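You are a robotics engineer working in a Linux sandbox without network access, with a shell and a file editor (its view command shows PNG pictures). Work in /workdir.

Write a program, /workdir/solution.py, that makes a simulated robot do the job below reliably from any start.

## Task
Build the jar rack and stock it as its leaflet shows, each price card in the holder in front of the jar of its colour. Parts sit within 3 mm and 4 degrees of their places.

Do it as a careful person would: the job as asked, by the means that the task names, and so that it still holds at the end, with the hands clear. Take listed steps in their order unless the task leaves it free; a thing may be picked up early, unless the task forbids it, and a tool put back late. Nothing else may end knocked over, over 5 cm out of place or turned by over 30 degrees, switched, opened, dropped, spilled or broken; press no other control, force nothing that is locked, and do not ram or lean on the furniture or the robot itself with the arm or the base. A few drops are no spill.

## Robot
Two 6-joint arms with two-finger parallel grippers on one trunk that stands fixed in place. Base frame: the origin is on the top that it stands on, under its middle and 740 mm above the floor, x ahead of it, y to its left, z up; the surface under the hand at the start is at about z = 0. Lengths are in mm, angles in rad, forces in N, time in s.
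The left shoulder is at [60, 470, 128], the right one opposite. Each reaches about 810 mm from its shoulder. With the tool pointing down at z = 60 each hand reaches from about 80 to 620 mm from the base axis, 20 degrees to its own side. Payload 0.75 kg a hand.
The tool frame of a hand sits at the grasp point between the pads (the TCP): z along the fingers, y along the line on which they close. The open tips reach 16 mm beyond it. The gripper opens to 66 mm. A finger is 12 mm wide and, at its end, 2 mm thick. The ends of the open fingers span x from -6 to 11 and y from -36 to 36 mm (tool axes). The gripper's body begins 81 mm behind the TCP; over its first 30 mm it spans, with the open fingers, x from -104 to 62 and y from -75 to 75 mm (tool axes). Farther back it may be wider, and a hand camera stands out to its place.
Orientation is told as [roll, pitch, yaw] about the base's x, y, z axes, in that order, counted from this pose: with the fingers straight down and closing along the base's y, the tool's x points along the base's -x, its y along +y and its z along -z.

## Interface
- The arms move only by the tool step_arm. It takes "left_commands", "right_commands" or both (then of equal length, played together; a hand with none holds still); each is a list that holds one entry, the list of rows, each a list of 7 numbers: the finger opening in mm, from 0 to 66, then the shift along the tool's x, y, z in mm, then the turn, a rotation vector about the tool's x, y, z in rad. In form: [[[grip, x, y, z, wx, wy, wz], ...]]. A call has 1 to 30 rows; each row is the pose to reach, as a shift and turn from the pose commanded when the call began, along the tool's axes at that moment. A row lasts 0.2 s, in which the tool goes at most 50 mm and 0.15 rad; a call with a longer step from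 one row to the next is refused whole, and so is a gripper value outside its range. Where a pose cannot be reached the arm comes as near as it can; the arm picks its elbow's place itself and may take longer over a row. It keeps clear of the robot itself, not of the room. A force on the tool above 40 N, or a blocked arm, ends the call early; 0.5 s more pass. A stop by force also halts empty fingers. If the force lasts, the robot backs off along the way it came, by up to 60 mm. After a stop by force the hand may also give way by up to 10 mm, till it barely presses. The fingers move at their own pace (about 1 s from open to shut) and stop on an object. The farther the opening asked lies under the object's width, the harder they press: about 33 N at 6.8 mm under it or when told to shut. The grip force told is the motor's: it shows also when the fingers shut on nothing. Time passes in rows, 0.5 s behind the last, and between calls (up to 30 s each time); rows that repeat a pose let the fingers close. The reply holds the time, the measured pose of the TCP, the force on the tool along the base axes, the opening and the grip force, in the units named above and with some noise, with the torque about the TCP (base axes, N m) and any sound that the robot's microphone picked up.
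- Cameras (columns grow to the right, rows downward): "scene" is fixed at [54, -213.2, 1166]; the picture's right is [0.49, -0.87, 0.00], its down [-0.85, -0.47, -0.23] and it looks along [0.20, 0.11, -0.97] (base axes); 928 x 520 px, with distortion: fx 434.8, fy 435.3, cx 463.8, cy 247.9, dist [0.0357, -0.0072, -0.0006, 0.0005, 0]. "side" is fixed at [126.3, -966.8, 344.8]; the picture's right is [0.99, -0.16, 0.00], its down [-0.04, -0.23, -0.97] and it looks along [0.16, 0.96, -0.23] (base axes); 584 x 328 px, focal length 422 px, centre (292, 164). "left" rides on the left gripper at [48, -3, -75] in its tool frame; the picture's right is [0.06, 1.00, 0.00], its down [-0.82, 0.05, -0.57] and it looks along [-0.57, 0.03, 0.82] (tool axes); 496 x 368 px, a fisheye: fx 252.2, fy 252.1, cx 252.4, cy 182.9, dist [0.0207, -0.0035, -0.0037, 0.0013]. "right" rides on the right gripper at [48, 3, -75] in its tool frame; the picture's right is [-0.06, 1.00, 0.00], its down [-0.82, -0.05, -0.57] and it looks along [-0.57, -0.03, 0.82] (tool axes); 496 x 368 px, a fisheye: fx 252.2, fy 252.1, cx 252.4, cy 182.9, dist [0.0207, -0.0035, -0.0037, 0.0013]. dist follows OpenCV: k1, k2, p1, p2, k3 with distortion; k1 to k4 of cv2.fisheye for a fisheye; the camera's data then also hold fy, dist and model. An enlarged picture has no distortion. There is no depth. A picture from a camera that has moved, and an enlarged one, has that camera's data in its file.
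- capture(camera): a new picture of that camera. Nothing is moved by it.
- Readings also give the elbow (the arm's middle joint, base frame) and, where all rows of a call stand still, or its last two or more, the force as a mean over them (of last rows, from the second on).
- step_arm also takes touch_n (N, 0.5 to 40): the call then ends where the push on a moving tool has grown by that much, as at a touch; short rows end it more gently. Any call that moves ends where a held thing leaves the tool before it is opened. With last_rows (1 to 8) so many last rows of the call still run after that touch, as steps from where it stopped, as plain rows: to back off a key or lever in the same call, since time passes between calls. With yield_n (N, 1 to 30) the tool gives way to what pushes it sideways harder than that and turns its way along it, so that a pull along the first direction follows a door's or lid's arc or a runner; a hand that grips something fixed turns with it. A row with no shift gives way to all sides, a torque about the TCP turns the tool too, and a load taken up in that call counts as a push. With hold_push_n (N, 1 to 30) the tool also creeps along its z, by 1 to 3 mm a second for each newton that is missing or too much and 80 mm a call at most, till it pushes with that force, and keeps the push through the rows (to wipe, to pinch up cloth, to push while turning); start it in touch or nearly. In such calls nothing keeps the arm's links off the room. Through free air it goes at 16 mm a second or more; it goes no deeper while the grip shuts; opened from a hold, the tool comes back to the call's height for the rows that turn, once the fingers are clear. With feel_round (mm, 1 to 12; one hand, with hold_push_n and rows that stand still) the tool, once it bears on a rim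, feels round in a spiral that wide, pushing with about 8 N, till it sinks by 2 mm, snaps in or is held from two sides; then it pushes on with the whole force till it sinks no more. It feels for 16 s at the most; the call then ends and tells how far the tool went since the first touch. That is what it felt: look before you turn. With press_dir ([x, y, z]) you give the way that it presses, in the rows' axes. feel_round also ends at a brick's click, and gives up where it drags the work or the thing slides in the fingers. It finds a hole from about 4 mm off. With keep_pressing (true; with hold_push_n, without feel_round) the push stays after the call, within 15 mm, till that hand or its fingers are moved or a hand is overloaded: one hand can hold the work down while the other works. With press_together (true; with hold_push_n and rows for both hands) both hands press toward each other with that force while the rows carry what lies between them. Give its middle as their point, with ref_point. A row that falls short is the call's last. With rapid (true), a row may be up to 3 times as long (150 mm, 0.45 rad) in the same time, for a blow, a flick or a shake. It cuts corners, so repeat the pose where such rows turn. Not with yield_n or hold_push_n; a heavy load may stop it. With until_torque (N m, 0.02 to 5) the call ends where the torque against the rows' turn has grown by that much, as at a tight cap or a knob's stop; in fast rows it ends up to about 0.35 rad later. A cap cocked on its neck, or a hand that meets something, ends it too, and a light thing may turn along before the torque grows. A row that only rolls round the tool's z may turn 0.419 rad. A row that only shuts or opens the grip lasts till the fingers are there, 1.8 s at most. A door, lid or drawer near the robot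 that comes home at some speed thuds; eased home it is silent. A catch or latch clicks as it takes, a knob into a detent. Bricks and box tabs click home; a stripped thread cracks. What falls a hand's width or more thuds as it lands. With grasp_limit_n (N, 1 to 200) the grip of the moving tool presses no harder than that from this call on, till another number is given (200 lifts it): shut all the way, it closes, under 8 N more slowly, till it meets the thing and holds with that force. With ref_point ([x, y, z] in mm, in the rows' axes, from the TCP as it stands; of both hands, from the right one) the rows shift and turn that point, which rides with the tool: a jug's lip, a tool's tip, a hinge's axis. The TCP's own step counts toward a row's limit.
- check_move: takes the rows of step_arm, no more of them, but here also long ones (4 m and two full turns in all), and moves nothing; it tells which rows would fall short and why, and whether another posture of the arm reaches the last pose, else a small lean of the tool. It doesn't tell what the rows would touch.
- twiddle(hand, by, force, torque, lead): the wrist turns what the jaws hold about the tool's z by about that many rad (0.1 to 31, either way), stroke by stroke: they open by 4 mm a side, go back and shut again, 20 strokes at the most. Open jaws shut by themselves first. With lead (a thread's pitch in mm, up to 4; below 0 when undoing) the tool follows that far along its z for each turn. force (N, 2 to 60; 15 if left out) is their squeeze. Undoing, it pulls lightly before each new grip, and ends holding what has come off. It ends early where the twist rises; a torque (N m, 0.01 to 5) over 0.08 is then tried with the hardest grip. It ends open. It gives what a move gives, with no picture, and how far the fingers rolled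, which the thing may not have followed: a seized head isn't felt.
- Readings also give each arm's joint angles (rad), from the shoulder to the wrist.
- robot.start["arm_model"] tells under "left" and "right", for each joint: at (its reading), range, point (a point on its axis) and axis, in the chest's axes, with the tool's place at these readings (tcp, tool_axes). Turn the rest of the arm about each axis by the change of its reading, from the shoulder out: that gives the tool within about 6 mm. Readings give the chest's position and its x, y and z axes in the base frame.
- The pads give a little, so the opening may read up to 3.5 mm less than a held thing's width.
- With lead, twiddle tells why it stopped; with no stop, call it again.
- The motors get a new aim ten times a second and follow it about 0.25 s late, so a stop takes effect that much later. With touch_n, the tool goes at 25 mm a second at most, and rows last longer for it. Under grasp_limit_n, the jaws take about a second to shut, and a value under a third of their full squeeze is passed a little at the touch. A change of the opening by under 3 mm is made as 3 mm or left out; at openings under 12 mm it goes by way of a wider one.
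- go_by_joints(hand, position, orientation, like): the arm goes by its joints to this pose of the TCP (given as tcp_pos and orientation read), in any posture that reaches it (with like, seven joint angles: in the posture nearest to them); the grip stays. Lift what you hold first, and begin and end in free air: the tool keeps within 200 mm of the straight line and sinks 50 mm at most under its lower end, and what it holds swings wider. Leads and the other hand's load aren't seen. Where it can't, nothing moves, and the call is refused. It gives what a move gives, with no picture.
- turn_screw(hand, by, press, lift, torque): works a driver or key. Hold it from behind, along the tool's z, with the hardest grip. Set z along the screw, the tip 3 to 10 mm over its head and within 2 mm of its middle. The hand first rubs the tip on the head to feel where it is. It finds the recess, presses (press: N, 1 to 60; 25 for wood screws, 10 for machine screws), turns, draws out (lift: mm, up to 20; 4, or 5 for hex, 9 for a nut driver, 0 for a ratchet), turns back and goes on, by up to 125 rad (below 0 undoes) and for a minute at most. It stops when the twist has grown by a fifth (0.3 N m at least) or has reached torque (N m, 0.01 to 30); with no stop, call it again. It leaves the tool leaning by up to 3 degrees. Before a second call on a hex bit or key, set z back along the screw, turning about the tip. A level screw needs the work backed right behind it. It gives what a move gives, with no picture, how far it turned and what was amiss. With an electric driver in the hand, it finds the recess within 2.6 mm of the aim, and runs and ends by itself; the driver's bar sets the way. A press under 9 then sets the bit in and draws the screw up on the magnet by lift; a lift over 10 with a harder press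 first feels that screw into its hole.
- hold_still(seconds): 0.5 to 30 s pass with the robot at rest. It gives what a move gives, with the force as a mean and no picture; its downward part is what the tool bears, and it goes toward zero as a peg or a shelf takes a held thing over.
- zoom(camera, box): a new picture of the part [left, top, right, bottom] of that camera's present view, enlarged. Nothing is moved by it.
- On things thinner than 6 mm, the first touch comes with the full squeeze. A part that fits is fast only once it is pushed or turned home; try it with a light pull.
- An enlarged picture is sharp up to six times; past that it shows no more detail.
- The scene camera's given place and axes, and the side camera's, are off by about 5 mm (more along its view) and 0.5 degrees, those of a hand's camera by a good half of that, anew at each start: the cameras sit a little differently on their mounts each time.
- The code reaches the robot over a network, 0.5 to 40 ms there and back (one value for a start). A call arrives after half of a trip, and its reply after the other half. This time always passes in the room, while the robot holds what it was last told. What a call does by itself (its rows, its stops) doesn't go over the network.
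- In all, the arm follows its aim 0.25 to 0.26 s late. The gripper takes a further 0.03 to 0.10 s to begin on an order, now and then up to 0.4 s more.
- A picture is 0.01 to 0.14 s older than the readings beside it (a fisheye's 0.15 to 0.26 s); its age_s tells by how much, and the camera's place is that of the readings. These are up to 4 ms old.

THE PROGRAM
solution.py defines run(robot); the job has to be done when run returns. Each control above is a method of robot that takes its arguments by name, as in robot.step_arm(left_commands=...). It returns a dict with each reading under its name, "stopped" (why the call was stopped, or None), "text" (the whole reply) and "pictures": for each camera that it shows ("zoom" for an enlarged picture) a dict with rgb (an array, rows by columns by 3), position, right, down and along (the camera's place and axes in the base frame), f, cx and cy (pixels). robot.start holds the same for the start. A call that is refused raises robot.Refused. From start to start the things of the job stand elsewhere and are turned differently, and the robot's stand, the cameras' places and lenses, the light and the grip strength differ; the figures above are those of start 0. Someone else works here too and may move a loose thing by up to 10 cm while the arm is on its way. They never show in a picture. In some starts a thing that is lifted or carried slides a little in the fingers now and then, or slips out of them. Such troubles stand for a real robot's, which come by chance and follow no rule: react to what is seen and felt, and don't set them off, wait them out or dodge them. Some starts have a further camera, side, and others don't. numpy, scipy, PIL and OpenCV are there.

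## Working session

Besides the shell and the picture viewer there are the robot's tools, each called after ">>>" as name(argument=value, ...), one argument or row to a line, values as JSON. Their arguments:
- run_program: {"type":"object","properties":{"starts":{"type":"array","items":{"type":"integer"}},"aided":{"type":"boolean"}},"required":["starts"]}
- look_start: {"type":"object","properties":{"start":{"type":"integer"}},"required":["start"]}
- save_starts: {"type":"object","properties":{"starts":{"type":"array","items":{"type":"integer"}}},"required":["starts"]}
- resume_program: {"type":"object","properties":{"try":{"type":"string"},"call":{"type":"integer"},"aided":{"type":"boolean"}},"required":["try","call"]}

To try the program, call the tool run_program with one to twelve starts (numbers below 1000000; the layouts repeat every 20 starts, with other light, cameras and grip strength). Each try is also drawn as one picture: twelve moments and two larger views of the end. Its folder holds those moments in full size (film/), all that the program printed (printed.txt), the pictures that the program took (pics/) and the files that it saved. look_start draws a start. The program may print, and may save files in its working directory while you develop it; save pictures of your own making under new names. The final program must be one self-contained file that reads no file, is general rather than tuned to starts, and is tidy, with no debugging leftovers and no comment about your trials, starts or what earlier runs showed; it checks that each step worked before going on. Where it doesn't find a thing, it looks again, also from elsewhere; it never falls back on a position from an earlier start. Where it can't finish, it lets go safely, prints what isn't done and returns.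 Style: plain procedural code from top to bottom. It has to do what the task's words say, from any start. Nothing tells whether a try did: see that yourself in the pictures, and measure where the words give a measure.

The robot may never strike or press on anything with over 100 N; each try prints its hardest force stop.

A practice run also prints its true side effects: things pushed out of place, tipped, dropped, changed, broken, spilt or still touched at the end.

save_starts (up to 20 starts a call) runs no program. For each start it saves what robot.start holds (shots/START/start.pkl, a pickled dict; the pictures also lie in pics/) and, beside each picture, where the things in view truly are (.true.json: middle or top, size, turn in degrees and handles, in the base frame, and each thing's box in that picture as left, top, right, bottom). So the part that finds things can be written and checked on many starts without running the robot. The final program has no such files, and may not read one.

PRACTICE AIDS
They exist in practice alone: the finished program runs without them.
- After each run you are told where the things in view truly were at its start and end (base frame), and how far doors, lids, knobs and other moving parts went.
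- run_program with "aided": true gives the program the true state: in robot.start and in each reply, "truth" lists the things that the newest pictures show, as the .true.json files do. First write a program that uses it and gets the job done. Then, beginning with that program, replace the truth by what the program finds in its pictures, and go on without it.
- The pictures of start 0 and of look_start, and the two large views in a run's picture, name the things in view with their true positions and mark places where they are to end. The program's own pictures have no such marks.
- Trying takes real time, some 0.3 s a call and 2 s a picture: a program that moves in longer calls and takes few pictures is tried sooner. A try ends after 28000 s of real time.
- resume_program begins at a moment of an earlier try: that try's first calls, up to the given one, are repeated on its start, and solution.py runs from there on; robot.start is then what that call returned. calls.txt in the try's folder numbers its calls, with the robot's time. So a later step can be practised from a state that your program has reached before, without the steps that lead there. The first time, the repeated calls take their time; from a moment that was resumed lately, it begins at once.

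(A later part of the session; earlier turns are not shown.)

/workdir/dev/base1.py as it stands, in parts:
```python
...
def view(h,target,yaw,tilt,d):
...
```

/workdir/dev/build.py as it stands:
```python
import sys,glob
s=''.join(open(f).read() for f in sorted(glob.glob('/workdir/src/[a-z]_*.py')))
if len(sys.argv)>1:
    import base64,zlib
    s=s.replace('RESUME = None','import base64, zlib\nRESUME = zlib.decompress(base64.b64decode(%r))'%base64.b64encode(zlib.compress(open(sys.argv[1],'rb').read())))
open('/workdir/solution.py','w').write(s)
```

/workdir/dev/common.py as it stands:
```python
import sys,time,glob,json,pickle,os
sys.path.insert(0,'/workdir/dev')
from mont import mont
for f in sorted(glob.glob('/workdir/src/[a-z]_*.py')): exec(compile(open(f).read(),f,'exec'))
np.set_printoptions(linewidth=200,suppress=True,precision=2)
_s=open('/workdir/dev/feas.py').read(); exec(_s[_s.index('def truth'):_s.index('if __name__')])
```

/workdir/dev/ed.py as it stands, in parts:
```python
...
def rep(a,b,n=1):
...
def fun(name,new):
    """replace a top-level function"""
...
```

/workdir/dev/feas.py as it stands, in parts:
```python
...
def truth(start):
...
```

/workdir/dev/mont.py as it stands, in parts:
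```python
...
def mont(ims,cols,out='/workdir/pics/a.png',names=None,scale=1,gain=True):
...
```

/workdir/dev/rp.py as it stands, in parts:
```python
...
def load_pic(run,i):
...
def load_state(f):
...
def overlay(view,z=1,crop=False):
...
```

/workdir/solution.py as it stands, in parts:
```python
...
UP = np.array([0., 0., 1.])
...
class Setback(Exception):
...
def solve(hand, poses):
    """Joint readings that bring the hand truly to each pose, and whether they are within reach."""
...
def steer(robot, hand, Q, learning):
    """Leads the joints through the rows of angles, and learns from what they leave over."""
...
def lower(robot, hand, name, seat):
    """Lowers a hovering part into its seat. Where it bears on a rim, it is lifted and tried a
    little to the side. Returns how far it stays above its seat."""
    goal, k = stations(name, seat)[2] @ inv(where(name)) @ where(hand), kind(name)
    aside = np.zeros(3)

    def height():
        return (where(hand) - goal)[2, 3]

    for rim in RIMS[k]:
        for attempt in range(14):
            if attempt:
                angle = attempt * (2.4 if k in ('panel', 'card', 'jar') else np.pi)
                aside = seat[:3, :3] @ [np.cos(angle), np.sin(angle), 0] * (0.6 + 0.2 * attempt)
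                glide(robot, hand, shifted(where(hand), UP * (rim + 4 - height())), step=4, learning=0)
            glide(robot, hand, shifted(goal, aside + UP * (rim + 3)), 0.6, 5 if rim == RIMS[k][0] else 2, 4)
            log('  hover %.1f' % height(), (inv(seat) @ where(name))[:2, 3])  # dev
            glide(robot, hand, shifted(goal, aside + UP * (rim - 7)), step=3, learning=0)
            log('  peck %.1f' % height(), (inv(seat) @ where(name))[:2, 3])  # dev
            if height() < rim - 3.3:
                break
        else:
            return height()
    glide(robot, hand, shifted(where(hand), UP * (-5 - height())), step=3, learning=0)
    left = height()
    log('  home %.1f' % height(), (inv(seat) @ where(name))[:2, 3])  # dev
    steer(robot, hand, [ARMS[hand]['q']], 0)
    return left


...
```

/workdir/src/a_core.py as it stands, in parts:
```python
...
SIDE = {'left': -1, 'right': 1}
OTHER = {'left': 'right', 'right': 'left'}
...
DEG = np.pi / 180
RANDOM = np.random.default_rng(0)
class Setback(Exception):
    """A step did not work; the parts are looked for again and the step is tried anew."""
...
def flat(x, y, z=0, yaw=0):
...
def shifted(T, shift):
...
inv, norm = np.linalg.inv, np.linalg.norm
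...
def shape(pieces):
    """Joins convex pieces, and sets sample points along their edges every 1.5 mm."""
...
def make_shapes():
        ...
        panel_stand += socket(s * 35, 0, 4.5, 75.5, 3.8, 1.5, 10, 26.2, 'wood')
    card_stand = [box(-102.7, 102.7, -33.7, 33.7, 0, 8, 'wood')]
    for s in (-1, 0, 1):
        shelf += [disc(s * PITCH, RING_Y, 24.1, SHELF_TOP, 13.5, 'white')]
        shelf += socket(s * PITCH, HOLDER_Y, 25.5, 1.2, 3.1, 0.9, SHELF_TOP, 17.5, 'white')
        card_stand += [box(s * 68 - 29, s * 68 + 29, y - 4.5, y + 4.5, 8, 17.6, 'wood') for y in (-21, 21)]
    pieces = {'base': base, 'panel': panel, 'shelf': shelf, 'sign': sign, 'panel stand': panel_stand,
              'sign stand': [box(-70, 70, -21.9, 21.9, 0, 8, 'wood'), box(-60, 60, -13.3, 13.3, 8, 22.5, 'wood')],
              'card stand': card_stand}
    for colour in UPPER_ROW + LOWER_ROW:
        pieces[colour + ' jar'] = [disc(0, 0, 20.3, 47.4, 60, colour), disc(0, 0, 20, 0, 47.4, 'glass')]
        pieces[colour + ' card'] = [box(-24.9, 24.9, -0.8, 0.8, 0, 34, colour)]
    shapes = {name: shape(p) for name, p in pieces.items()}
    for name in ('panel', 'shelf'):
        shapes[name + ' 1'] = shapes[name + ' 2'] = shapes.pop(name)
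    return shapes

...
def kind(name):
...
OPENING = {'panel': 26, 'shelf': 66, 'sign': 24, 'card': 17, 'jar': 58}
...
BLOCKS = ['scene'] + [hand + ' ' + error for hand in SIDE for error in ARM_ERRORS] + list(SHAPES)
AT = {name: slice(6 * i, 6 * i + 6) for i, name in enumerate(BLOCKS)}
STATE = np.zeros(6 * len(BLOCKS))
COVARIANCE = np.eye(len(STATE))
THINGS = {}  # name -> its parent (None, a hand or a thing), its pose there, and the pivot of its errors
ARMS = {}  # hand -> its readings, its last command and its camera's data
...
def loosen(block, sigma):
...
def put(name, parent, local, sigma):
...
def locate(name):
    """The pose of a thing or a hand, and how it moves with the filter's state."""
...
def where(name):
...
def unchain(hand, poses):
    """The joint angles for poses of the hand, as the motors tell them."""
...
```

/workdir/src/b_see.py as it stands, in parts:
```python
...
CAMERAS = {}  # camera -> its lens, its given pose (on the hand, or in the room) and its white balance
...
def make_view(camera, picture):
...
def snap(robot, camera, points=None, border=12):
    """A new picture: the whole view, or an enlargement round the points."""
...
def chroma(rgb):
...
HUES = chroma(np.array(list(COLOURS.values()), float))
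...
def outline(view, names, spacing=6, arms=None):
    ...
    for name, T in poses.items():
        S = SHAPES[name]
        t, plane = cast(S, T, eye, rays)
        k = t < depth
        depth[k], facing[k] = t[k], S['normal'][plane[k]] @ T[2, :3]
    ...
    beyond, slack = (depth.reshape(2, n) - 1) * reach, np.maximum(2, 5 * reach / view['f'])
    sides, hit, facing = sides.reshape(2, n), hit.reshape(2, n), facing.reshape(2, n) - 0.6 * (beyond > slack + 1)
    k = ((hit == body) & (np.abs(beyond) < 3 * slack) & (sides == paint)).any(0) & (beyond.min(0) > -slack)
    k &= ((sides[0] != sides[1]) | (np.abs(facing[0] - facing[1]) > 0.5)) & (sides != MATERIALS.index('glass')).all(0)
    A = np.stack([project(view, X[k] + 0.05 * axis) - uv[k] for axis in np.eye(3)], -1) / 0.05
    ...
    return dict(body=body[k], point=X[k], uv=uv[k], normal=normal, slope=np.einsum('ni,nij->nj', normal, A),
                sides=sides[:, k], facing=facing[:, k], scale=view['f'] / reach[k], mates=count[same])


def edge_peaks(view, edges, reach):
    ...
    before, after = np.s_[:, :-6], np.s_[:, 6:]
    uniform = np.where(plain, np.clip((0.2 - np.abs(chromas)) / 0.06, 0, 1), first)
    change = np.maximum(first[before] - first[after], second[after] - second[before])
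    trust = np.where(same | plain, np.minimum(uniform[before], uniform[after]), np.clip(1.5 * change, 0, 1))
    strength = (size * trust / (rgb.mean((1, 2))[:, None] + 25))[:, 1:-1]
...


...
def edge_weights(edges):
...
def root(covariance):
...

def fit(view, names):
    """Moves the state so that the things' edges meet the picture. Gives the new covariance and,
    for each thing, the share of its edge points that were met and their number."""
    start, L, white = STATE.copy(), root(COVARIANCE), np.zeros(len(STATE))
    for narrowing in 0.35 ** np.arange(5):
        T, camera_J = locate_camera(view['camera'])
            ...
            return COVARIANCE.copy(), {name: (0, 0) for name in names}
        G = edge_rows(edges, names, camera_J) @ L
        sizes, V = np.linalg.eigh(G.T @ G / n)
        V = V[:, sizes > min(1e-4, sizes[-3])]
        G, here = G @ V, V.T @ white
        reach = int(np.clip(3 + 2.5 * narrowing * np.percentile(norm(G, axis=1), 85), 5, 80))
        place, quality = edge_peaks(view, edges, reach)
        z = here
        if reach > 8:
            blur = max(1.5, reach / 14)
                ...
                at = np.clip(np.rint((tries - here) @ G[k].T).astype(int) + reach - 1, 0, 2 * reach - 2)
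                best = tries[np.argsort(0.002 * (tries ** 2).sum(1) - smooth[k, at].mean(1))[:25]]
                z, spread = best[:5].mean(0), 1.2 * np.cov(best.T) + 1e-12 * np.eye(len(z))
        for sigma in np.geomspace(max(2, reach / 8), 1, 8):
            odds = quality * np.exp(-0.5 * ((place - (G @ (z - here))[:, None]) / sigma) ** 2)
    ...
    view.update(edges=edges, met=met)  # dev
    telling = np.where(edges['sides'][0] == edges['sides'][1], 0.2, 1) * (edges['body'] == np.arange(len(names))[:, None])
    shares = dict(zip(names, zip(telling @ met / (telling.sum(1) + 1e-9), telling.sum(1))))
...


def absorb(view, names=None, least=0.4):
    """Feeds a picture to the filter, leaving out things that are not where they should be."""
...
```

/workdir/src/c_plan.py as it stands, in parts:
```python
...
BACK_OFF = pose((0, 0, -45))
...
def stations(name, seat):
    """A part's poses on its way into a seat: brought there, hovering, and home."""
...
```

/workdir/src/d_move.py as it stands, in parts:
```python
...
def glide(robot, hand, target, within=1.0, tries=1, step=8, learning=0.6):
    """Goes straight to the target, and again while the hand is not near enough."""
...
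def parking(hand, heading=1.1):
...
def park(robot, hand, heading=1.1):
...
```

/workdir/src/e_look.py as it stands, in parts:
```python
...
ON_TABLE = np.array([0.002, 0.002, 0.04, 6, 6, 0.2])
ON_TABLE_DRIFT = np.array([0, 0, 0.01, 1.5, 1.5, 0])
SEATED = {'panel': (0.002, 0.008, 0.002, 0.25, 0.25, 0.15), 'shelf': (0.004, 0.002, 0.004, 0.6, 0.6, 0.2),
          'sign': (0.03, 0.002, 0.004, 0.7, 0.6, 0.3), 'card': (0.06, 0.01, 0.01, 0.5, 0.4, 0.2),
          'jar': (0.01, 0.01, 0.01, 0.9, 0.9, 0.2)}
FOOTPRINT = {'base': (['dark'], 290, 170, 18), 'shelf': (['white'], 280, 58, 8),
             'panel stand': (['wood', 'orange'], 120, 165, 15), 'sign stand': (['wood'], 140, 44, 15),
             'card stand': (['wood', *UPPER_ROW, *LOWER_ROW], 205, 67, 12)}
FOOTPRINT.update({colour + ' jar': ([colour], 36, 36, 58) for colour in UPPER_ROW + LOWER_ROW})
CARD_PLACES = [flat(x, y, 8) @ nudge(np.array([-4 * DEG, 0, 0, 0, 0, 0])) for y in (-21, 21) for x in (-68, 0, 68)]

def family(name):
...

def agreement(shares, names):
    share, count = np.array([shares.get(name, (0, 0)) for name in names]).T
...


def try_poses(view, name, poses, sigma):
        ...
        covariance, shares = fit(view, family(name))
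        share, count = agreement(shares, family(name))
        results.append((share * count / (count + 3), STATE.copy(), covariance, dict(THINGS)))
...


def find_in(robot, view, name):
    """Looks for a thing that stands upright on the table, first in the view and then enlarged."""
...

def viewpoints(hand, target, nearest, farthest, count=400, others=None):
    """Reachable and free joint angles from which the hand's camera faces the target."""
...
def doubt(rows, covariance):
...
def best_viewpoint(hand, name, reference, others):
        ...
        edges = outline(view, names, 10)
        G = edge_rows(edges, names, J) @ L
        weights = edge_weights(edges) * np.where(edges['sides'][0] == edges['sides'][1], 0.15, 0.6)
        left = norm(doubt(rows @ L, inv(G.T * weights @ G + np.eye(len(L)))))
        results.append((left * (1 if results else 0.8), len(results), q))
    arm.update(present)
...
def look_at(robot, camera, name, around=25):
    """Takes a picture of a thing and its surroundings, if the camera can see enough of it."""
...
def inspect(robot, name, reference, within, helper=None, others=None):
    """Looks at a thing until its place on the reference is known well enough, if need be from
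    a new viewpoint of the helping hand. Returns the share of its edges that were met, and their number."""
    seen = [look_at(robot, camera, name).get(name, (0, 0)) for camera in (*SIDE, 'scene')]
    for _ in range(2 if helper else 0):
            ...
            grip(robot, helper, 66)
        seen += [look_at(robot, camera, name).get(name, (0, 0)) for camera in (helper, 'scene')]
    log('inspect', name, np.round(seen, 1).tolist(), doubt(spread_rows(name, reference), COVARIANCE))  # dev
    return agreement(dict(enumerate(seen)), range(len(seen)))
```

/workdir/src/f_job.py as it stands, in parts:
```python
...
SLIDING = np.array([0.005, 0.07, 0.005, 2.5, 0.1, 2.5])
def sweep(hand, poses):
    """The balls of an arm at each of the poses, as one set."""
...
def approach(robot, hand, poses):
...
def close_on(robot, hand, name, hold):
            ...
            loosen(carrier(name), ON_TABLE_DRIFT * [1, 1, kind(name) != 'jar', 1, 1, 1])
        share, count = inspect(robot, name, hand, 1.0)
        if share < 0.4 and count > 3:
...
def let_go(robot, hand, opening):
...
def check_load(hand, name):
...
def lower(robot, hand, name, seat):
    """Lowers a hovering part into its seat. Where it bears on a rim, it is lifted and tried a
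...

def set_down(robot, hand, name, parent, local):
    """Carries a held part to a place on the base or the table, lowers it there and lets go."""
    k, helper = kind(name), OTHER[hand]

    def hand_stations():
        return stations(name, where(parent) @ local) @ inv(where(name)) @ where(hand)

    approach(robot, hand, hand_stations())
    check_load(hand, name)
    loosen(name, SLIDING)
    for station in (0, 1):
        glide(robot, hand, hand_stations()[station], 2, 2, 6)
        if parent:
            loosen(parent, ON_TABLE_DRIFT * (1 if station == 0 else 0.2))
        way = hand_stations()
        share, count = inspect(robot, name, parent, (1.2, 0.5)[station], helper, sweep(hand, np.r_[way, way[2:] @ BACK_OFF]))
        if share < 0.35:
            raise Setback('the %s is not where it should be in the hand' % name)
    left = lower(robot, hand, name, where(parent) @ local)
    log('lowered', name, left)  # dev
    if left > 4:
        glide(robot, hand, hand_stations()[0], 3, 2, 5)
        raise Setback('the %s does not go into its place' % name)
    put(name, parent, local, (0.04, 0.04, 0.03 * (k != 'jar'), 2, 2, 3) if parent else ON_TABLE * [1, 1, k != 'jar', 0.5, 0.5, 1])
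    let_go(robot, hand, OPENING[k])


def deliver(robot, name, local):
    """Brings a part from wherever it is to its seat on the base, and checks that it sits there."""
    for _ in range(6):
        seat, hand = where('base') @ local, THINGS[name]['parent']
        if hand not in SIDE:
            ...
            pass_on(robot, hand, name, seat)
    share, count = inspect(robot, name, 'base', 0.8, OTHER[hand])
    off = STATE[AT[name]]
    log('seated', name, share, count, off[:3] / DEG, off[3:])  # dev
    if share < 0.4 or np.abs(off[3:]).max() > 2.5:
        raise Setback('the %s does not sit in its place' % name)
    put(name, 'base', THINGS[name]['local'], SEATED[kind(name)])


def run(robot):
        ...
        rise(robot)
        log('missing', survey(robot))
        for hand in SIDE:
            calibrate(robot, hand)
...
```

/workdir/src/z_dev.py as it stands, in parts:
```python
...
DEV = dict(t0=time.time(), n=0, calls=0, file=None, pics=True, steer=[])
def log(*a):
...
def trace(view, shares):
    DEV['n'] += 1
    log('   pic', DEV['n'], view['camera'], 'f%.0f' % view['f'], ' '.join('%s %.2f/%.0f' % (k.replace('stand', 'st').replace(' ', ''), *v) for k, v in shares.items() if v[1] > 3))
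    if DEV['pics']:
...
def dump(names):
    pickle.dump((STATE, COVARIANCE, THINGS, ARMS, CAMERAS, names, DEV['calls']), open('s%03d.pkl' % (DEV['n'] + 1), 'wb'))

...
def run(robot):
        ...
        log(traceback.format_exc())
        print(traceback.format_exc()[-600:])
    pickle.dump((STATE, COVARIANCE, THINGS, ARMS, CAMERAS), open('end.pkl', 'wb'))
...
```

View /workdir/pics/a.png

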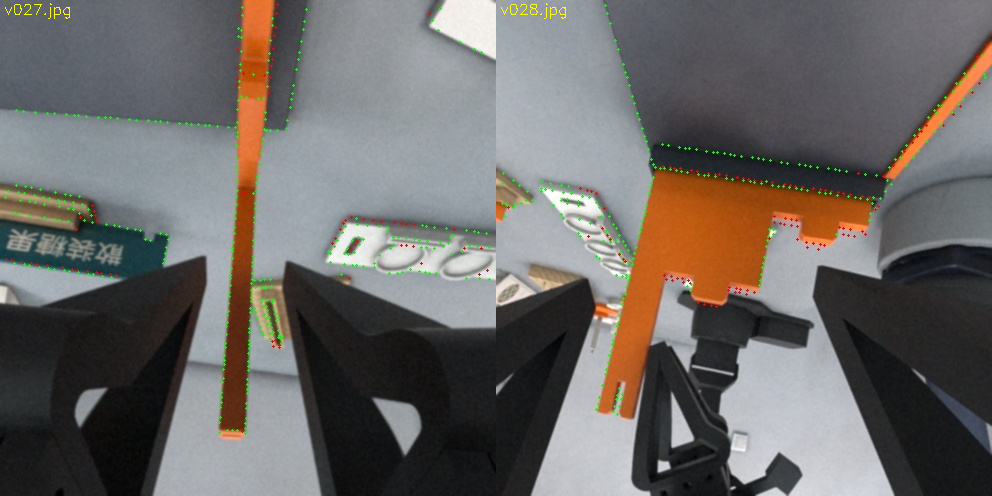

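```bash
cd /workdir/dev; cat > t3.py <<'E'
from rp import *
load_state('016_start2/end.pkl')
ims=[]
for i in (9,31):
    p,rgb=load_pic('016_start2',i); p['rgb']=rgb
    for h in SIDE: ARMS[h]['q']=unchain(h,parking(h,1.9))[0]
    v=make_view('scene',p)
    T=truth(2)['card stand']
    put('card stand',None,T,ON_TABLE); S0=STATE.copy()
    c,sh=fit(v,['card stand']); print(sh,STATE[AT['card stand']]); STATE[:]=S0
    ims.append(overlay(v,1,True))
mont(ims,2,gain=False)
E
python3 t3.py
```

```text
{'card stand': (np.float64(0.3247684126661569), np.float64(155.20000000000002))} [-0.   -0.    0.01 -7.13 12.72  0.03]Traceback (most recent call last):
  File "/workdir/dev/t3.py", line 5, in <module>
    p,rgb=load_pic('016_start2',i); p['rgb']=rgb
          ~~~~~~~~^^^^^^^^^^^^^^^^
  File "/workdir/dev/rp.py", line 6, in load_pic
    f=glob.glob(f'/workdir/runs/{run}/pics/%03d_*.png'%i)[0]; p=json.load(open(f[:-3]+'json')) if os.path.exists(f[:-3]+'json') else {}
      ~~~~~~~~~~~~~~~~~~~~~~~~~~~~~~~~~~~~~~~~~~~~~~~~~~~^^^
IndexError: list index out of range
```

```bash
cd /workdir/dev; ls ../runs/016_start2/pics/*.png | sed 's/.*\///' | sed -n 16,30p | tr '\n' ' '; sed -i 's/for i in (9,31)/for i in (9,sorted(int(os.path.basename(f)[:3]) for f in glob.glob("\/workdir\/runs\/016_start2\/pics\/*zoom.png"))[-3])/' t3.py; python3 t3.py
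```

```text
018_zoom.png 019_zoom.png 020_zoom.png 021_zoom.png 025_scene.png 026_zoom.png 027_zoom.png 028_zoom.png 032_scene.png 033_zoom.png 034_zoom.png 035_zoom.png 040_left.png 043_left.png 046_left.png {'card stand': (np.float64(0.3247684126661569), np.float64(155.20000000000002))} [-0.   -0.    0.01 -7.13 12.72  0.03]
{'card stand': (np.float64(0.3685766387546009), np.float64(156.4))} [-0.   -0.    0.   -6.94 12.75  0.03]
```

View /workdir/pics/a.png

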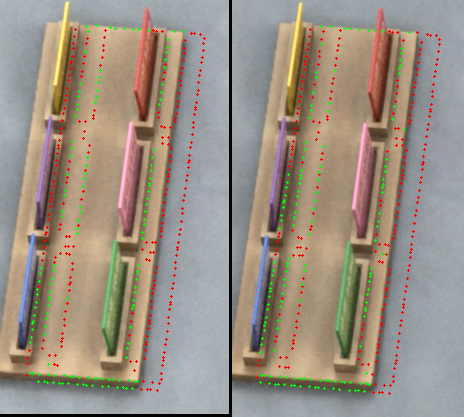

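```bash
cd /workdir; PYTHONPATH=/workdir/dev python3 - <<'E'
from ed import *
rep("    k = ((hit == body) & (np.abs(beyond) < 3 * slack) & (sides == paint)).any(0) & (beyond.min(0) > -slack)\n",
"    own = (hit == body) & (np.abs(beyond) < 3 * slack) & (sides == paint)\n    k = own.any(0) & (beyond.min(0) > -slack)\n")
rep("scale=view['f'] / reach[k], mates=count[same])","scale=view['f'] / reach[k], mates=count[same],\n                outward=own[0, k] - 1. * own[1, k], telling=np.where(sides[0, k] == sides[1, k], 0.2, 1))")
fun('edge_rows','''
def edge_rows(edges, names, camera_J, L):
    """How far each edge point moves along its normal, in pixels, with the whitened state of the
    filter, and as each thing seems to swell a little by blur and glare."""
    rows, J = np.c_[np.cross(edges['point'], edges['slope']), edges['slope']], np.zeros((len(edges['body']), len(STATE)))
    for body in np.unique(edges['body']):
        J[edges['body'] == body] = rows[edges['body'] == body] @ (locate(names[body])[1] - camera_J)
    swell = edges['outward'] * np.hypot(0.4, 0.2 * edges['scale'])
    return np.c_[J @ L, swell[:, None] * (edges['body'][:, None] == np.arange(len(names)))]
''')
rep("    start, L, white = STATE.copy(), root(COVARIANCE), np.zeros(len(STATE))\n","    start, L, white = STATE.copy(), root(COVARIANCE), np.zeros(len(STATE))\n")
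rep("        G = edge_rows(edges, names, camera_J) @ L\n","        G = edge_rows(edges, names, camera_J, L)\n")
rep("        G, here = G @ V, V.T @ white\n","        G, V = G @ V, V[:len(STATE)]\n        here = V.T @ white\n")
rep("smooth[k, at].mean(1))","smooth[k, at] @ edges['telling'][k] / edges['telling'][k].sum())")
rep("    telling = np.where(edges['sides'][0] == edges['sides'][1], 0.2, 1) * (edges","    telling = edges['telling'] * (edges")
rep("""        G = edge_rows(edges, names, J) @ L
        weights = edge_weights(edges) * np.where(edges['sides'][0] == edges['sides'][1], 0.15, 0.6)
        left = norm(doubt(rows @ L, inv(G.T * weights @ G + np.eye(len(L)))))
""","""        G = edge_rows(edges, names, J, L)
        information = G.T * (0.6 * edge_weights(edges) * edges['telling']) @ G + np.eye(G.shape[1])
        left = norm(doubt(rows @ L, inv(information)[:len(L), :len(L)]))
""")
E
cd dev; python3 t3.py; cat > t4.py <<'E'
from rp import *
run='016_start6'
for n in (27,28):
    a=load_state(run+'/s%03d.pkl'%n)
    if n==28: STATE[:],COVARIANCE[:]=keep
    fs=sorted(glob.glob(f'/workdir/runs/{run}/pics/*.png')); 
    i=a[6]+0
    print([os.path.basename(f) for f in fs][-4:],i)
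    p,rgb=load_pic(run,int(os.path.basename(fs[n-30])[:3])); p['rgb']=rgb
    v=make_view('left' if n==27 else 'right',p); print(absorb(v)['panel 2'],STATE[AT['panel 2']],np.sqrt(np.diag(COVARIANCE)[AT['panel 2']]))
    keep=STATE.copy(),COVARIANCE.copy()
E
python3 t4.py
```

```text
{'card stand': (np.float64(0.3676536766499527), np.float64(155.20000000000002))} [-0.   -0.    0.   -6.99 12.76  0.02]
{'card stand': (np.float64(0.3727062974052048), np.float64(156.4))} [-0.   -0.    0.   -7.   12.76  0.02]
['102_zoom.png', '111_zoom.png', '112_zoom.png', '113_zoom.png'] 89
   0    0    pic 1 left f308 base 0.86/47 panelst 0.80/24 panel2 0.93/115 signst 0.75/18 sign 0.86/33 shelf1 0.68/57 shelf2 0.77/5
(np.float64(0.9266804003353174), np.float64(114.8)) [-0.01 -0.   -0.    0.18  2.62  3.27] [0.01 0.   0.   0.3  1.24 0.7 ]
['102_zoom.png', '111_zoom.png', '112_zoom.png', '113_zoom.png'] 90
   0    0    pic 2 right f323 base 0.76/102 panelst 0.80/11 panel2 0.89/86 shelf1 0.74/34 shelf2 0.49/4
(np.float64(0.893559211727951), np.float64(85.8)) [-0.   -0.    0.    0.22  1.74  0.42] [0.   0.   0.   0.28 0.21 0.21]
```

```bash
cd /workdir/dev; cat > t3.py <<'E'
from rp import *
load_state('016_start2/end.pkl')
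ims=[]
p,rgb=load_pic('016_start2',9); p['rgb']=rgb
for h in SIDE: ARMS[h]['q']=unchain(h,parking(h,1.9))[0]
v=make_view('scene',p)
T=truth(2)['card stand']
for d in ((0,0),(6,10)):
    put('card stand',None,shifted(T,[*d,0]),ON_TABLE*[1,1,1,.3,.3,1]); S0=STATE.copy()
    c,sh=fit(v,['card stand']); print(sh,STATE[AT['card stand']]); STATE[:]=S0
    ims.append(overlay(v,1,True))
im=v['image']; u=v['edges']['uv'].mean(0).astype(int)
c=chroma(im[u[1]-20,u[0]-90:u[0]+90:6]); r=c/HUES[2]; print(np.abs(r),np.angle(r),im[u[1]-20,u[0]-90:u[0]+90:6].mean(1).round(0),CAMERAS['scene']['gain'])
mont(ims,2,gain=False)
E
python3 t3.py
```

```text
{'card stand': (np.float64(0.21141986938987561), np.float64(155.0))} [ 0.   -0.   -0.01 -4.63  3.18 -0.03]
{'card stand': (np.float64(0.6186378648184581), np.float64(155.20000000000002))} [-0.    0.    0.01  0.47  0.76  0.01]
[0.19 0.15 0.18 0.17 0.09 0.9  0.88 0.5  0.64 0.81 1.37 0.78 0.89 0.83 0.8  0.85 0.87 0.84 0.84 0.76 0.7  0.99 1.22 1.39 0.88 1.13 0.86 0.96 0.72 0.15] [ 3.07  2.82  2.64  2.93  0.1  -0.04 -0.06 -1.69 -0.77 -0.23 -0.1  -0.06 -0.06 -0.07 -0.06 -0.06 -0.1  -0.08 -0.06 -0.05 -0.01 -0.97 -0.54 -0.69 -0.13 -0.07 -0.06 -0.09 -0.04  2.89] [119. 117. 112. 108.  98. 125. 112. 124.  87.  58.  55.  76. 111. 121. 123. 114. 108. 110. 111. 113. 111. 178. 107.  72.  99.  78. 111. 122.  72. 106.] [1.03 0.97 0.99]
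```

```bash
cd /workdir; PYTHONPATH=/workdir/dev python3 - <<'E'
from ed import *
s=open('/workdir/src/b_see.py').read()
i=s.index("        z = here\n        if reach > 8:"); j=s.index("        for sigma in np.geomspace")
rep(s[i:j],"        z = search(G, here, narrowing, quality, edges['telling']) if reach > 8 else here\n")
rep("def fit(view, names):",'''def search(G, here, spread, quality, telling):
    """The state near here under which most edge points meet an edge, bred from random tries."""
    reach = (quality.shape[1] + 1) // 2
    blur, k = max(1.5, reach / 14), RANDOM.permutation(len(G))[:350]
    smooth = np.minimum(0.8, 2.5 * blur * cv2.GaussianBlur(np.float32(quality[k]), (int(3 * blur) * 2 + 1, 1), blur))
    spread, best = spread * (norm(G, axis=0) * spread > 0.7 * np.sqrt(len(G))), here[None]
    for scale in (1, 0.6, 0.4, 0.25, 0.15, 0.08, 0.04):
        a, b, c = best[RANDOM.integers(len(best), size=(3, 1200))]
        steps = RANDOM.normal(0, scale * spread, a.shape) * RANDOM.uniform(scale > 0.9, 1.2, (len(a), 1))
        tries = np.vstack([best, a + (b - c) * RANDOM.uniform(-1, 1, (len(a), 1)).clip(0) + steps])
        at = np.clip(np.rint((tries - here) @ G[k].T).astype(int) + reach - 1, 0, 2 * reach - 2)
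        score = smooth[np.arange(len(k)), at] @ telling[k] / telling[k].sum() - 0.002 * (tries ** 2).sum(1)
        best = tries[np.argsort(-score)[:8 + int(60 * scale)]]
    return best[:4].mean(0)


def fit(view, names):''')
E
cd dev; cat > t3.py <<'E'
from rp import *
load_state('016_start2/end.pkl')
p,rgb=load_pic('016_start2',9); p['rgb']=rgb
for h in SIDE: ARMS[h]['q']=unchain(h,parking(h,1.9))[0]
v=make_view('scene',p)
T=shifted(truth(2)['card stand'],[6.5,10.8,0]); t=time.time()
for d in RANDOM.normal(0,9,(14,2)):
    put('card stand',None,shifted(T,[*d,0]),ON_TABLE); S0=STATE.copy()
    c,sh=fit(v,['card stand']); print(d,'%.2f'%sh['card stand'][0],STATE[AT['card stand']][3:5]+d); STATE[:]=S0
print(time.time()-t)
E
python3 t3.py
```

```text
[ 1.13 -1.19] 0.34 [-12.98   2.7 ]
[5.76 0.94] 0.61 [0.84 0.7 ]
[-4.82  3.25] 0.32 [-13.49   2.89]
[11.74  8.52] 0.62 [1.35 1.24]
[ -6.33 -11.39] 0.34 [-13.56   1.95]
[-5.61  0.37] 0.33 [-13.48   2.66]
[-20.93  -1.97] 0.31 [-14.65   2.29]
[-11.21  -6.59] 0.31 [-14.05   2.15]
[-4.9  -2.85] 0.35 [-13.43   2.39]
[3.7  9.38] 0.61 [0.81 1.18]
[-1.16 12.3 ] 0.35 [-12.98   3.45]
[-5.99  3.16] 0.34 [-13.5    2.82]
[8.13 0.85] 0.62 [1.   0.72]
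[-6.69 -8.3 ] 0.33 [-13.6    2.15]
0.9112820625305176
```

```bash
cd /workdir; PYTHONPATH=/workdir/dev python3 - <<'E'
from ed import *
fun('search','''
def search(G, here, spread, quality, telling):
    """The state near here under which most edge points meet an edge, bred from random tries."""
    reach, k = (quality.shape[1] + 1) // 2, RANDOM.permutation(len(G))[:350]
    spread, best = spread * (norm(G, axis=0) * spread > 0.7 * np.sqrt(len(G))), here[None]
    gaps = np.abs(np.arange(2 * reach - 1) - np.arange(-12, 13)[:, None]).clip(0, 2 * reach - 2)
    for scale in (1, 0.6, 0.4, 0.25, 0.15, 0.08, 0.04):
        fading = np.exp(-0.5 * (np.arange(-12, 13) / (1.5 + scale * reach / 16)) ** 2)
        smooth = (np.float32(quality[k] * telling[k, None])[:, gaps] * np.float32(fading[:, None])).max(1)
        a, b, c = best[RANDOM.integers(len(best), size=(3, 1200))]
        steps = RANDOM.normal(0, scale * spread, a.shape) * RANDOM.uniform(scale > 0.9, 1.2, (len(a), 1))
        tries = np.vstack([best, a + (b - c) * RANDOM.uniform(-1, 1, (len(a), 1)).clip(0) + steps])
        at = np.clip(np.rint((tries - here) @ G[k].T).astype(int) + reach - 1, 0, 2 * reach - 2)
        score = smooth[np.arange(len(k)), at].sum(1) / telling[k].sum() - 0.002 * (tries ** 2).sum(1)
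        best = tries[np.argsort(-score)[:8 + int(60 * scale)]]
    return best[:4].mean(0)
''')
rep("""    uniform = np.where(plain, np.clip((0.2 - np.abs(chromas)) / 0.06, 0, 1), first)
    change = np.maximum(first[before] - first[after], second[after] - second[before])
""","""    grey = np.clip((0.2 - np.abs(chromas)) / 0.06, 0, 1)
    uniform = np.where(plain, grey, first)
    change = np.maximum((first[before] - first[after]) * np.where(sides[1] < len(HUES), 1, 0.3 + 0.7 * grey[after]),
                        (second[after] - second[before]) * np.where(sides[0] < len(HUES), 1, 0.3 + 0.7 * grey[before]))
""")
E
cd dev; python3 t3.py
```

```text
[ 1.13 -1.19] 0.62 [0.5 0.5]
[5.76 0.94] 0.61 [0.84 0.7 ]
[-4.82  3.25] 0.61 [0.15 0.7 ]
[11.74  8.52] 0.62 [1.35 1.24]
[ -6.33 -11.39] 0.62 [-0.14 -0.22]
[-5.61  0.37] 0.62 [0.06 0.51]
[-20.93  -1.97] 0.33 [-14.52   2.49]
[-11.21  -6.59] 0.61 [-0.42  0.01]
[-4.9  -2.85] 0.62 [0.06 0.32]
[3.7  9.38] 0.61 [0.81 1.18]
[-1.16 12.3 ] 0.61 [0.52 1.3 ]
[-5.99  3.16] 0.61 [0.07 0.67]
[8.13 0.85] 0.62 [1.   0.72]
[-6.69 -8.3 ] 0.62 [-0.13 -0.03]
0.8250117301940918
```

```bash
cd /workdir; PYTHONPATH=/workdir/dev python3 - <<'E'
from ed import *
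fun('survey','''
def survey(robot, names):
    """Finds things on the table with the scene camera, moving the arms aside as needed."""
    missing = list(names)
    for heading in (1.1, 0.2, 1.9):
        for hand in SIDE:
            park(robot, hand, heading)
        view = snap(robot, 'scene')
        for name in list(missing):
            if name not in THINGS:
                put(name, None, flat(0, 0, -500), ON_TABLE)
                for part, local in CONTENTS.get(name, {}).items():
                    put(part, name, local, 1.5 * np.array(SEATED[kind(part)]))
            if find_in(robot, view, name):
                missing.remove(name)
        if not missing:
            break
    return missing
''')
rep("CARD_PLACES =","CONTENTS = {'panel stand': {'panel 1': flat(-35, 0, 10), 'panel 2': flat(35, 0, 10)}, 'sign stand': {'sign': flat(0, 0, 8)}}\nCARD_PLACES =")
rep('''def viewpoints(''','''def unpin():
    """Lets the scene camera and all that it has found shift together, till the hands have looked."""
    for axis in (3, 4):
        k = [AT[name].start + axis for name in BLOCKS if name == 'scene' or name in THINGS and not THINGS[name]['parent']]
        COVARIANCE[np.ix_(k, k)] += 100


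def viewpoints(''')
fun('set_down','''
def set_down(robot, hand, name, parent, local):
    """Carries a held part to a place on the base or the table, lowers it there and lets go."""
    k, helper = kind(name), OTHER[hand]

    def hand_stations():
        return stations(name, where(parent) @ local) @ inv(where(name)) @ where(hand)

    approach(robot, hand, hand_stations())
    check_load(hand, name)
    loosen(name, SLIDING)
    for station in (0, 1):
        glide(robot, hand, hand_stations()[station], 2, 2, 6)
        if parent:
            loosen(parent, ON_TABLE_DRIFT * (1 if station == 0 else 0.2))
        way = hand_stations()
        seen = inspect(robot, name, parent, (1.2, 0.5)[station], helper, sweep(hand, np.r_[way, way[2:] @ BACK_OFF]))
        if agreement(seen, [name])[0] < 0.35:
            raise Setback('the %s is not where it should be in the hand' % name)
        if parent and agreement(seen, family(parent))[0] < 0.35:
            raise Setback('the %s is not where it was' % parent)
    left = lower(robot, hand, name, where(parent) @ local)
    log('lowered', name, left)  # dev
    if parent:
        loosen(parent, ON_TABLE_DRIFT)
    if left > 2.5:
        glide(robot, hand, hand_stations()[0], 3, 2, 5)
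        raise Setback('the %s does not go into its place' % name)
    put(name, parent, local, SEATED[k] if parent else ON_TABLE * [1, 1, k != 'jar', 0.5, 0.5, 1])
    let_go(robot, hand, OPENING[k])
''')
fun('agreement','''
def agreement(pictures, names):
    """The share of the things' edge points that the pictures have met, and their number."""
    share, count = np.array([shares.get(name, (0, 0)) for shares in pictures for name in names]).T
    return share @ count / (count.sum() + 1e-9), count.sum()
''')
rep("agreement(shares, family(name))","agreement([shares], family(name))")
rep("    seen = [look_at(robot, camera, name).get(name, (0, 0)) for camera in (*SIDE, 'scene')]","    seen = [look_at(robot, camera, name) for camera in (*SIDE, 'scene')]")
rep("look_at(robot, camera, name).get(name, (0, 0)) for camera in (helper, 'scene')]","look_at(robot, camera, name) for camera in (helper, 'scene')]")
rep("np.round(seen, 1).tolist(), doubt","np.round(agreement(seen, [name]), 1).tolist(), doubt")
rep("    return agreement(dict(enumerate(seen)), range(len(seen)))","    return seen")
rep("Returns the share of its edges that were met, and their number.","Returns what each picture has met.")
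rep("share, count = inspect(robot, name, hand, 1.0)","share, count = agreement(inspect(robot, name, hand, 1.0), [name])")
rep("""    share, count = inspect(robot, name, 'base', 0.8, OTHER[hand])
    off = STATE[AT[name]]
    log('seated', name, share, count, off[:3] / DEG, off[3:])  # dev
    if share < 0.4 or np.abs(off[3:]).max() > 2.5:
        raise Setback('the %s does not sit in its place' % name)
    put(name, 'base', THINGS[name]['local'], SEATED[kind(name)])
""","""    share, count = agreement(inspect(robot, name, 'base', 0.8), [name])
    log('seated', name, share, count, STATE[AT[name]][:3] / DEG, STATE[AT[name]][3:])  # dev
    if share < 0.4:
        raise Setback('the %s does not sit in its place' % name)
""")
rep("        log('missing', survey(robot))\n","        log('missing', survey(robot, ['base', 'panel stand', 'card stand', 'sign stand', 'shelf 1', 'shelf 2'] + list(FOOTPRINT)[5:]))\n        unpin()\n")
rep("    log('   pic', DEV['n'], view['camera']","    DEV['last'] = view\n    log('   pic', DEV['n'], view['camera']")
rep("    pickle.dump((STATE, COVARIANCE, THINGS, ARMS, CAMERAS, names, DEV['calls'])","    pickle.dump((STATE, np.float32(COVARIANCE), THINGS, ARMS, CAMERAS, names, DEV['calls'])")
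rep("        print(traceback.format_exc()[-600:])","        print(traceback.format_exc().strip().split('\\n')[-1])")
E
python3 dev/build.py; du -sh runs; df -h /workdir | tail -1
```

```text
612M	runs
/dev/vda        252G  2.1G   80G   3% /
```

>>> run_program(
  starts=[2,6],
)

```text
start 2: the program ran to its end; ended at 178 s after 86 calls; force stops 0; side effects: jr side is still touched; picture: runs/017_start2/film.png
truly, at the start (base frame, mm): jar rack base middle [245.0, -20.0, 15.0], turned 157.0 degrees; stepped side panel middle [526.0, 247.0, 104.0], turned -97.0 degrees; stepped side panel middle [517.0, 178.0, 104.0], turned -97.0 degrees; jar shelf middle [326.0, 360.0, 9.0], turned 83.0 degrees; jar shelf middle [581.0, 339.0, 9.0], turned -3.0 degrees; rack sign middle [472.0, -17.0, 36.0], turned -80.0 degrees; red sweet jar middle [320.0, -335.0, 30.0], turned -95.0 degrees; red price card middle [419.0, -382.0, 25.0], turned -100.0 degrees; yellow sweet jar middle [198.0, -248.0, 30.0], turned -125.0 degrees; yellow price card middle [461.0, -389.0, 25.0], turned -100.0 degrees; green sweet jar middle [307.0, -202.0, 30.0], turned -110.0 degrees; green price card middle [442.0, -248.0, 25.0], turned -100.0 degrees; purple sweet jar middle [235.0, -433.0, 30.0], turned -71.0 degrees; purple price card middle [473.0, -322.0, 25.0], turned -100.0 degrees; pink sweet jar middle [312.0, -416.0, 30.0], turned -145.0 degrees; pink price card middle [430.0, -315.0, 25.0], turned -100.0 degrees
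truly, at the end (base frame, mm): jar rack base middle [245.0, -20.0, 15.0], turned 157.0 degrees; stepped side panel middle [526.0, 247.0, 104.0], turned -97.0 degrees; stepped side panel middle [357.0, -67.0, 159.0], turned 157.0 degrees; jar shelf middle [326.0, 360.0, 9.0], turned 83.0 degrees; jar shelf middle [581.0, 339.0, 9.0], turned -3.0 degrees; rack sign middle [472.0, -17.0, 36.0], turned -80.0 degrees; red sweet jar middle [320.0, -335.0, 30.0], turned -95.0 degrees; red price card middle [419.0, -382.0, 25.0], turned -100.0 degrees; yellow sweet jar middle [198.0, -248.0, 30.0], turned -125.0 degrees; yellow price card middle [461.0, -389.0, 25.0], turned -100.0 degrees; green sweet jar middle [307.0, -202.0, 30.0], turned -110.0 degrees; green price card middle [442.0, -248.0, 25.0], turned -100.0 degrees; purple sweet jar middle [235.0, -433.0, 30.0], turned -71.0 degrees; purple price card middle [473.0, -322.0, 25.0], turned -100.0 degrees; pink sweet jar middle [312.0, -416.0, 30.0], turned -145.0 degrees; pink price card middle [430.0, -315.0, 25.0], turned -100.0 degrees
<run_path>.Setback: the panel 2 does not go into its place

start 6: the program ran to its end; ended at 212 s after 115 calls; force stops 0; side effects: jr side is still touched; picture: runs/017_start6/film.png
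truly, at the start (base frame, mm): jar rack base middle [194.0, -120.0, 15.0], turned -75.0 degrees; stepped side panel middle [460.0, 202.0, 104.0], turned -62.0 degrees; stepped side panel middle [493.0, 140.0, 104.0], turned -62.0 degrees; jar shelf middle [299.0, 272.0, 9.0], turned -78.0 degrees; jar shelf middle [140.0, 228.0, 9.0], turned -89.0 degrees; rack sign middle [388.0, -160.0, 36.0], turned -84.0 degrees; red sweet jar middle [340.0, -433.0, 30.0], turned -84.0 degrees; red price card middle [451.0, -485.0, 25.0], turned -92.0 degrees; yellow sweet jar middle [250.0, -334.0, 30.0], turned 162.0 degrees; yellow price card middle [494.0, -486.0, 25.0], turned -92.0 degrees; green sweet jar middle [359.0, -363.0, 30.0], turned -84.0 degrees; green price card middle [455.0, -349.0, 25.0], turned -92.0 degrees; purple sweet jar middle [212.0, -536.0, 30.0], turned -92.0 degrees; purple price card middle [496.0, -419.0, 25.0], turned -92.0 degrees; pink sweet jar middle [348.0, -545.0, 30.0], turned -101.0 degrees; pink price card middle [453.0, -417.0, 25.0], turned -92.0 degrees
truly, at the end (base frame, mm): jar rack base middle [194.0, -120.0, 15.0], turned -75.0 degrees; stepped side panel middle [311.0, 90.0, 241.0], turned 133.0 degrees; stepped side panel middle [162.0, -2.0, 108.0], turned -75.0 degrees; jar shelf middle [299.0, 272.0, 9.0], turned -78.0 degrees; jar shelf middle [140.0, 228.0, 9.0], turned -89.0 degrees; rack sign middle [388.0, -160.0, 36.0], turned -84.0 degrees; red sweet jar middle [291.0, -392.0, 30.0], turned -80.0 degrees; red price card middle [451.0, -485.0, 25.0], turned -92.0 degrees; yellow sweet jar middle [250.0, -334.0, 30.0], turned 162.0 degrees; yellow price card middle [494.0, -486.0, 25.0], turned -92.0 degrees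; green sweet jar middle [359.0, -363.0, 30.0], turned -84.0 degrees; green price card middle [455.0, -349.0, 25.0], turned -92.0 degrees; purple sweet jar middle [212.0, -536.0, 30.0], turned -92.0 degrees; purple price card middle [496.0, -419.0, 25.0], turned -92.0 degrees; pink sweet jar middle [348.0, -545.0, 30.0], turned -101.0 degrees; pink price card middle [453.0, -417.0, 25.0], turned -92.0 degrees
<run_path>.Setback: no free way for the right hand
```

```bash
cd /workdir; cat > dev/lg.sh <<'E'
#!/bin/bash
# lg.sh run [from-call] [to-call]: the log without picture lines
awk -v a=${2:-0} -v b=${3:-99999} '$1+0>=a && $1+0<=b' /workdir/runs/$1/log.txt | grep -v " pic " | cut -c1-170
E
chmod +x dev/lg.sh; dev/lg.sh 017_start2 55; echo; dev/lg.sh 017_start6 55; grep -A12 Traceback runs/017_start6/log.txt | grep File
```

```text
  58  138 card purple 4 0.05
  58  138 card pink 1 1.00
  58  138 card blue 3 0.10
  58  138 card red 2 0.27
  58  138 card yellow 5 0.99
  58  138 card green 0 0.37
  59  138 CHECKPOINT
  59  139 plan panel 2 1.58 left
  64  149 inspect panel 2 [0.9, 131.4] [0.8 1.  0.7]
  67  153 inspect panel 2 [0.9, 184.6] [0.8 0.9 0.7]
  69  155 at grip panel 2 [ 0.1 -0.2 -0. ] [-0.5  0.2 -1. ]
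  75  171 inspect panel 2 [0.9, 63.6] [0.5 1.  0.6]
  81  186 inspect panel 2 [0.9, 166.0] [0.4 0.3 0.2]
  82  188   hover 19.3 [-0.2  0.4]
  83  190   peck 12.6 [-0.4  0.8]
  84  192   home 6.1 [-3.2 -3.3]
  85  193 lowered panel 2 6.06
  86  195 Traceback (most recent call last):
  86  195 END

  56  135 card purple 4 0.17
  56  135 card pink 1 1.00
  56  135 card blue 3 0.18
  56  135 card red 2 0.36
  56  135 card yellow 5 1.00
  56  135 card green 0 0.17
  57  135 CHECKPOINT
  57  136 plan panel 2 2.48 left
  62  146 inspect panel 2 [0.9, 150.6] [0.8 1.2 0.7]
  65  149 inspect panel 2 [0.9, 139.4] [0.8 1.2 0.7]
  67  151 at grip panel 2 [-0.  -0.  -0.2] [-0.  -0.3  0.3]
  73  162 inspect panel 2 [0.9, 66.6] [0.4 0.7 0.9]
  79  176 inspect panel 2 [0.9, 200.0] [0.3 0.2 0.2]
  84  182   hover 18.5 [-0.5  0.9]
  85  184   peck 9.2 [-0.8 -0.2]
  86  186   home 0.1 [ 0.2 -0.4]
  87  187 lowered panel 2 0.06
  93  195 inspect panel 2 [0.9, 218.4] [0.2 0.1 0.1]
  93  195 seated panel 2 0.93 218.40 [ 0.1 -0.2 -0.1] [-0.2 -0.2 -0.1]
  94  196 CHECKPOINT
  94  196 plan panel 1 7.02 left
 100  210 inspect panel 1 [0.8, 155.2] [0.8 0.6 0.6]
 104  213 inspect panel 1 [0.9, 147.4] [0.7 0.6 0.6]
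 106  216 at grip panel 1 [-0.   0.1  0.2] [-0.7 -0.4 -0.2]
 114  237 inspect panel 1 [0.8, 136.8] [0.7 0.4 0.6]
 115  244 Traceback (most recent call last):
 115  244 END
  File "solution.py", line 1566, in run
  File "solution.py", line 1488, in run
  File "solution.py", line 1466, in deliver
  File "solution.py", line 1381, in pass_on
```

```bash
cd /workdir; python3 dev/build.py runs/017_start2/ck0059.pkl; python3 - <<'E'
s=open('/workdir/solution.py').read()
s=s.replace("            glide(robot, hand, shifted(goal, aside + UP * (rim - 7)), step=3, learning=0)\n","""            q0 = ARMS[hand]['q']
            for h in range(rim + 1, -8, -2):
                steer(robot, hand, solve(hand, shifted(goal, UP * h))[0], 0)
                r = robot.capture(camera=hand); r2 = robot.hold_still(seconds=0.5)
                t = [t for t in r['truth'] if 'panel' in t['name']] if isinstance(r['truth'], list) else r['truth']
                t = min(t, key=lambda t: norm(np.array(t['centre'][:2]) - seat[:2, 3]))
                log(h, '%.1f' % height(), (inv(seat) @ where(name))[:2, 3], {k: v for k, v in t.items() if k in ('centre', 'yaw', 'foot_top_z', 'tilt')}, r2[hand + '_contact_force'], (ARMS[hand]['q'] - solve(hand, shifted(goal, UP * h))[0][0]) * 1000)
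            raise Setback('test')
""")
open('/workdir/solution.py','w').write(s)
E
```

```text
(no output)
```

>>> resume_program(
  try="017_start2",
  call=59,
  aided=true,
)

```text
start 2: the program ran to its end; ended at 191 s after 62 calls; force stops 0; side effects: jr side is still touched; picture: runs/018_start2/film.png
truly, at the start (base frame, mm): jar rack base middle [245.0, -20.0, 15.0], turned 157.0 degrees; stepped side panel middle [526.0, 247.0, 104.0], turned -97.0 degrees; stepped side panel middle [517.0, 178.0, 104.0], turned -97.0 degrees; jar shelf middle [326.0, 360.0, 9.0], turned 83.0 degrees; jar shelf middle [581.0, 339.0, 9.0], turned -3.0 degrees; rack sign middle [472.0, -17.0, 36.0], turned -80.0 degrees; red sweet jar middle [320.0, -335.0, 30.0], turned -95.0 degrees; red price card middle [419.0, -382.0, 25.0], turned -100.0 degrees; yellow sweet jar middle [198.0, -248.0, 30.0], turned -125.0 degrees; yellow price card middle [461.0, -389.0, 25.0], turned -100.0 degrees; green sweet jar middle [307.0, -202.0, 30.0], turned -110.0 degrees; green price card middle [442.0, -248.0, 25.0], turned -100.0 degrees; purple sweet jar middle [235.0, -433.0, 30.0], turned -71.0 degrees; purple price card middle [473.0, -322.0, 25.0], turned -100.0 degrees; pink sweet jar middle [312.0, -416.0, 30.0], turned -145.0 degrees; pink price card middle [430.0, -315.0, 25.0], turned -100.0 degrees
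truly, at the end (base frame, mm): jar rack base middle [245.0, -20.0, 15.0], turned 157.0 degrees; stepped side panel middle [524.0, 248.0, 104.0], turned -98.0 degrees; stepped side panel middle [358.0, -68.0, 107.0], turned 157.0 degrees; jar shelf middle [326.0, 360.0, 9.0], turned 83.0 degrees; jar shelf middle [581.0, 339.0, 9.0], turned -3.0 degrees; rack sign middle [472.0, -17.0, 36.0], turned -80.0 degrees; red sweet jar middle [320.0, -335.0, 30.0], turned -95.0 degrees; red price card middle [419.0, -382.0, 25.0], turned -100.0 degrees; yellow sweet jar middle [198.0, -248.0, 30.0], turned -125.0 degrees; yellow price card middle [461.0, -389.0, 25.0], turned -100.0 degrees; green sweet jar middle [307.0, -202.0, 30.0], turned -110.0 degrees; green price card middle [442.0, -248.0, 25.0], turned -100.0 degrees; purple sweet jar middle [235.0, -433.0, 30.0], turned -71.0 degrees; purple price card middle [473.0, -322.0, 25.0], turned -100.0 degrees; pink sweet jar middle [312.0, -416.0, 30.0], turned -145.0 degrees; pink price card middle [430.0, -315.0, 25.0], turned -100.0 degrees
<run_path>.Setback: test
```

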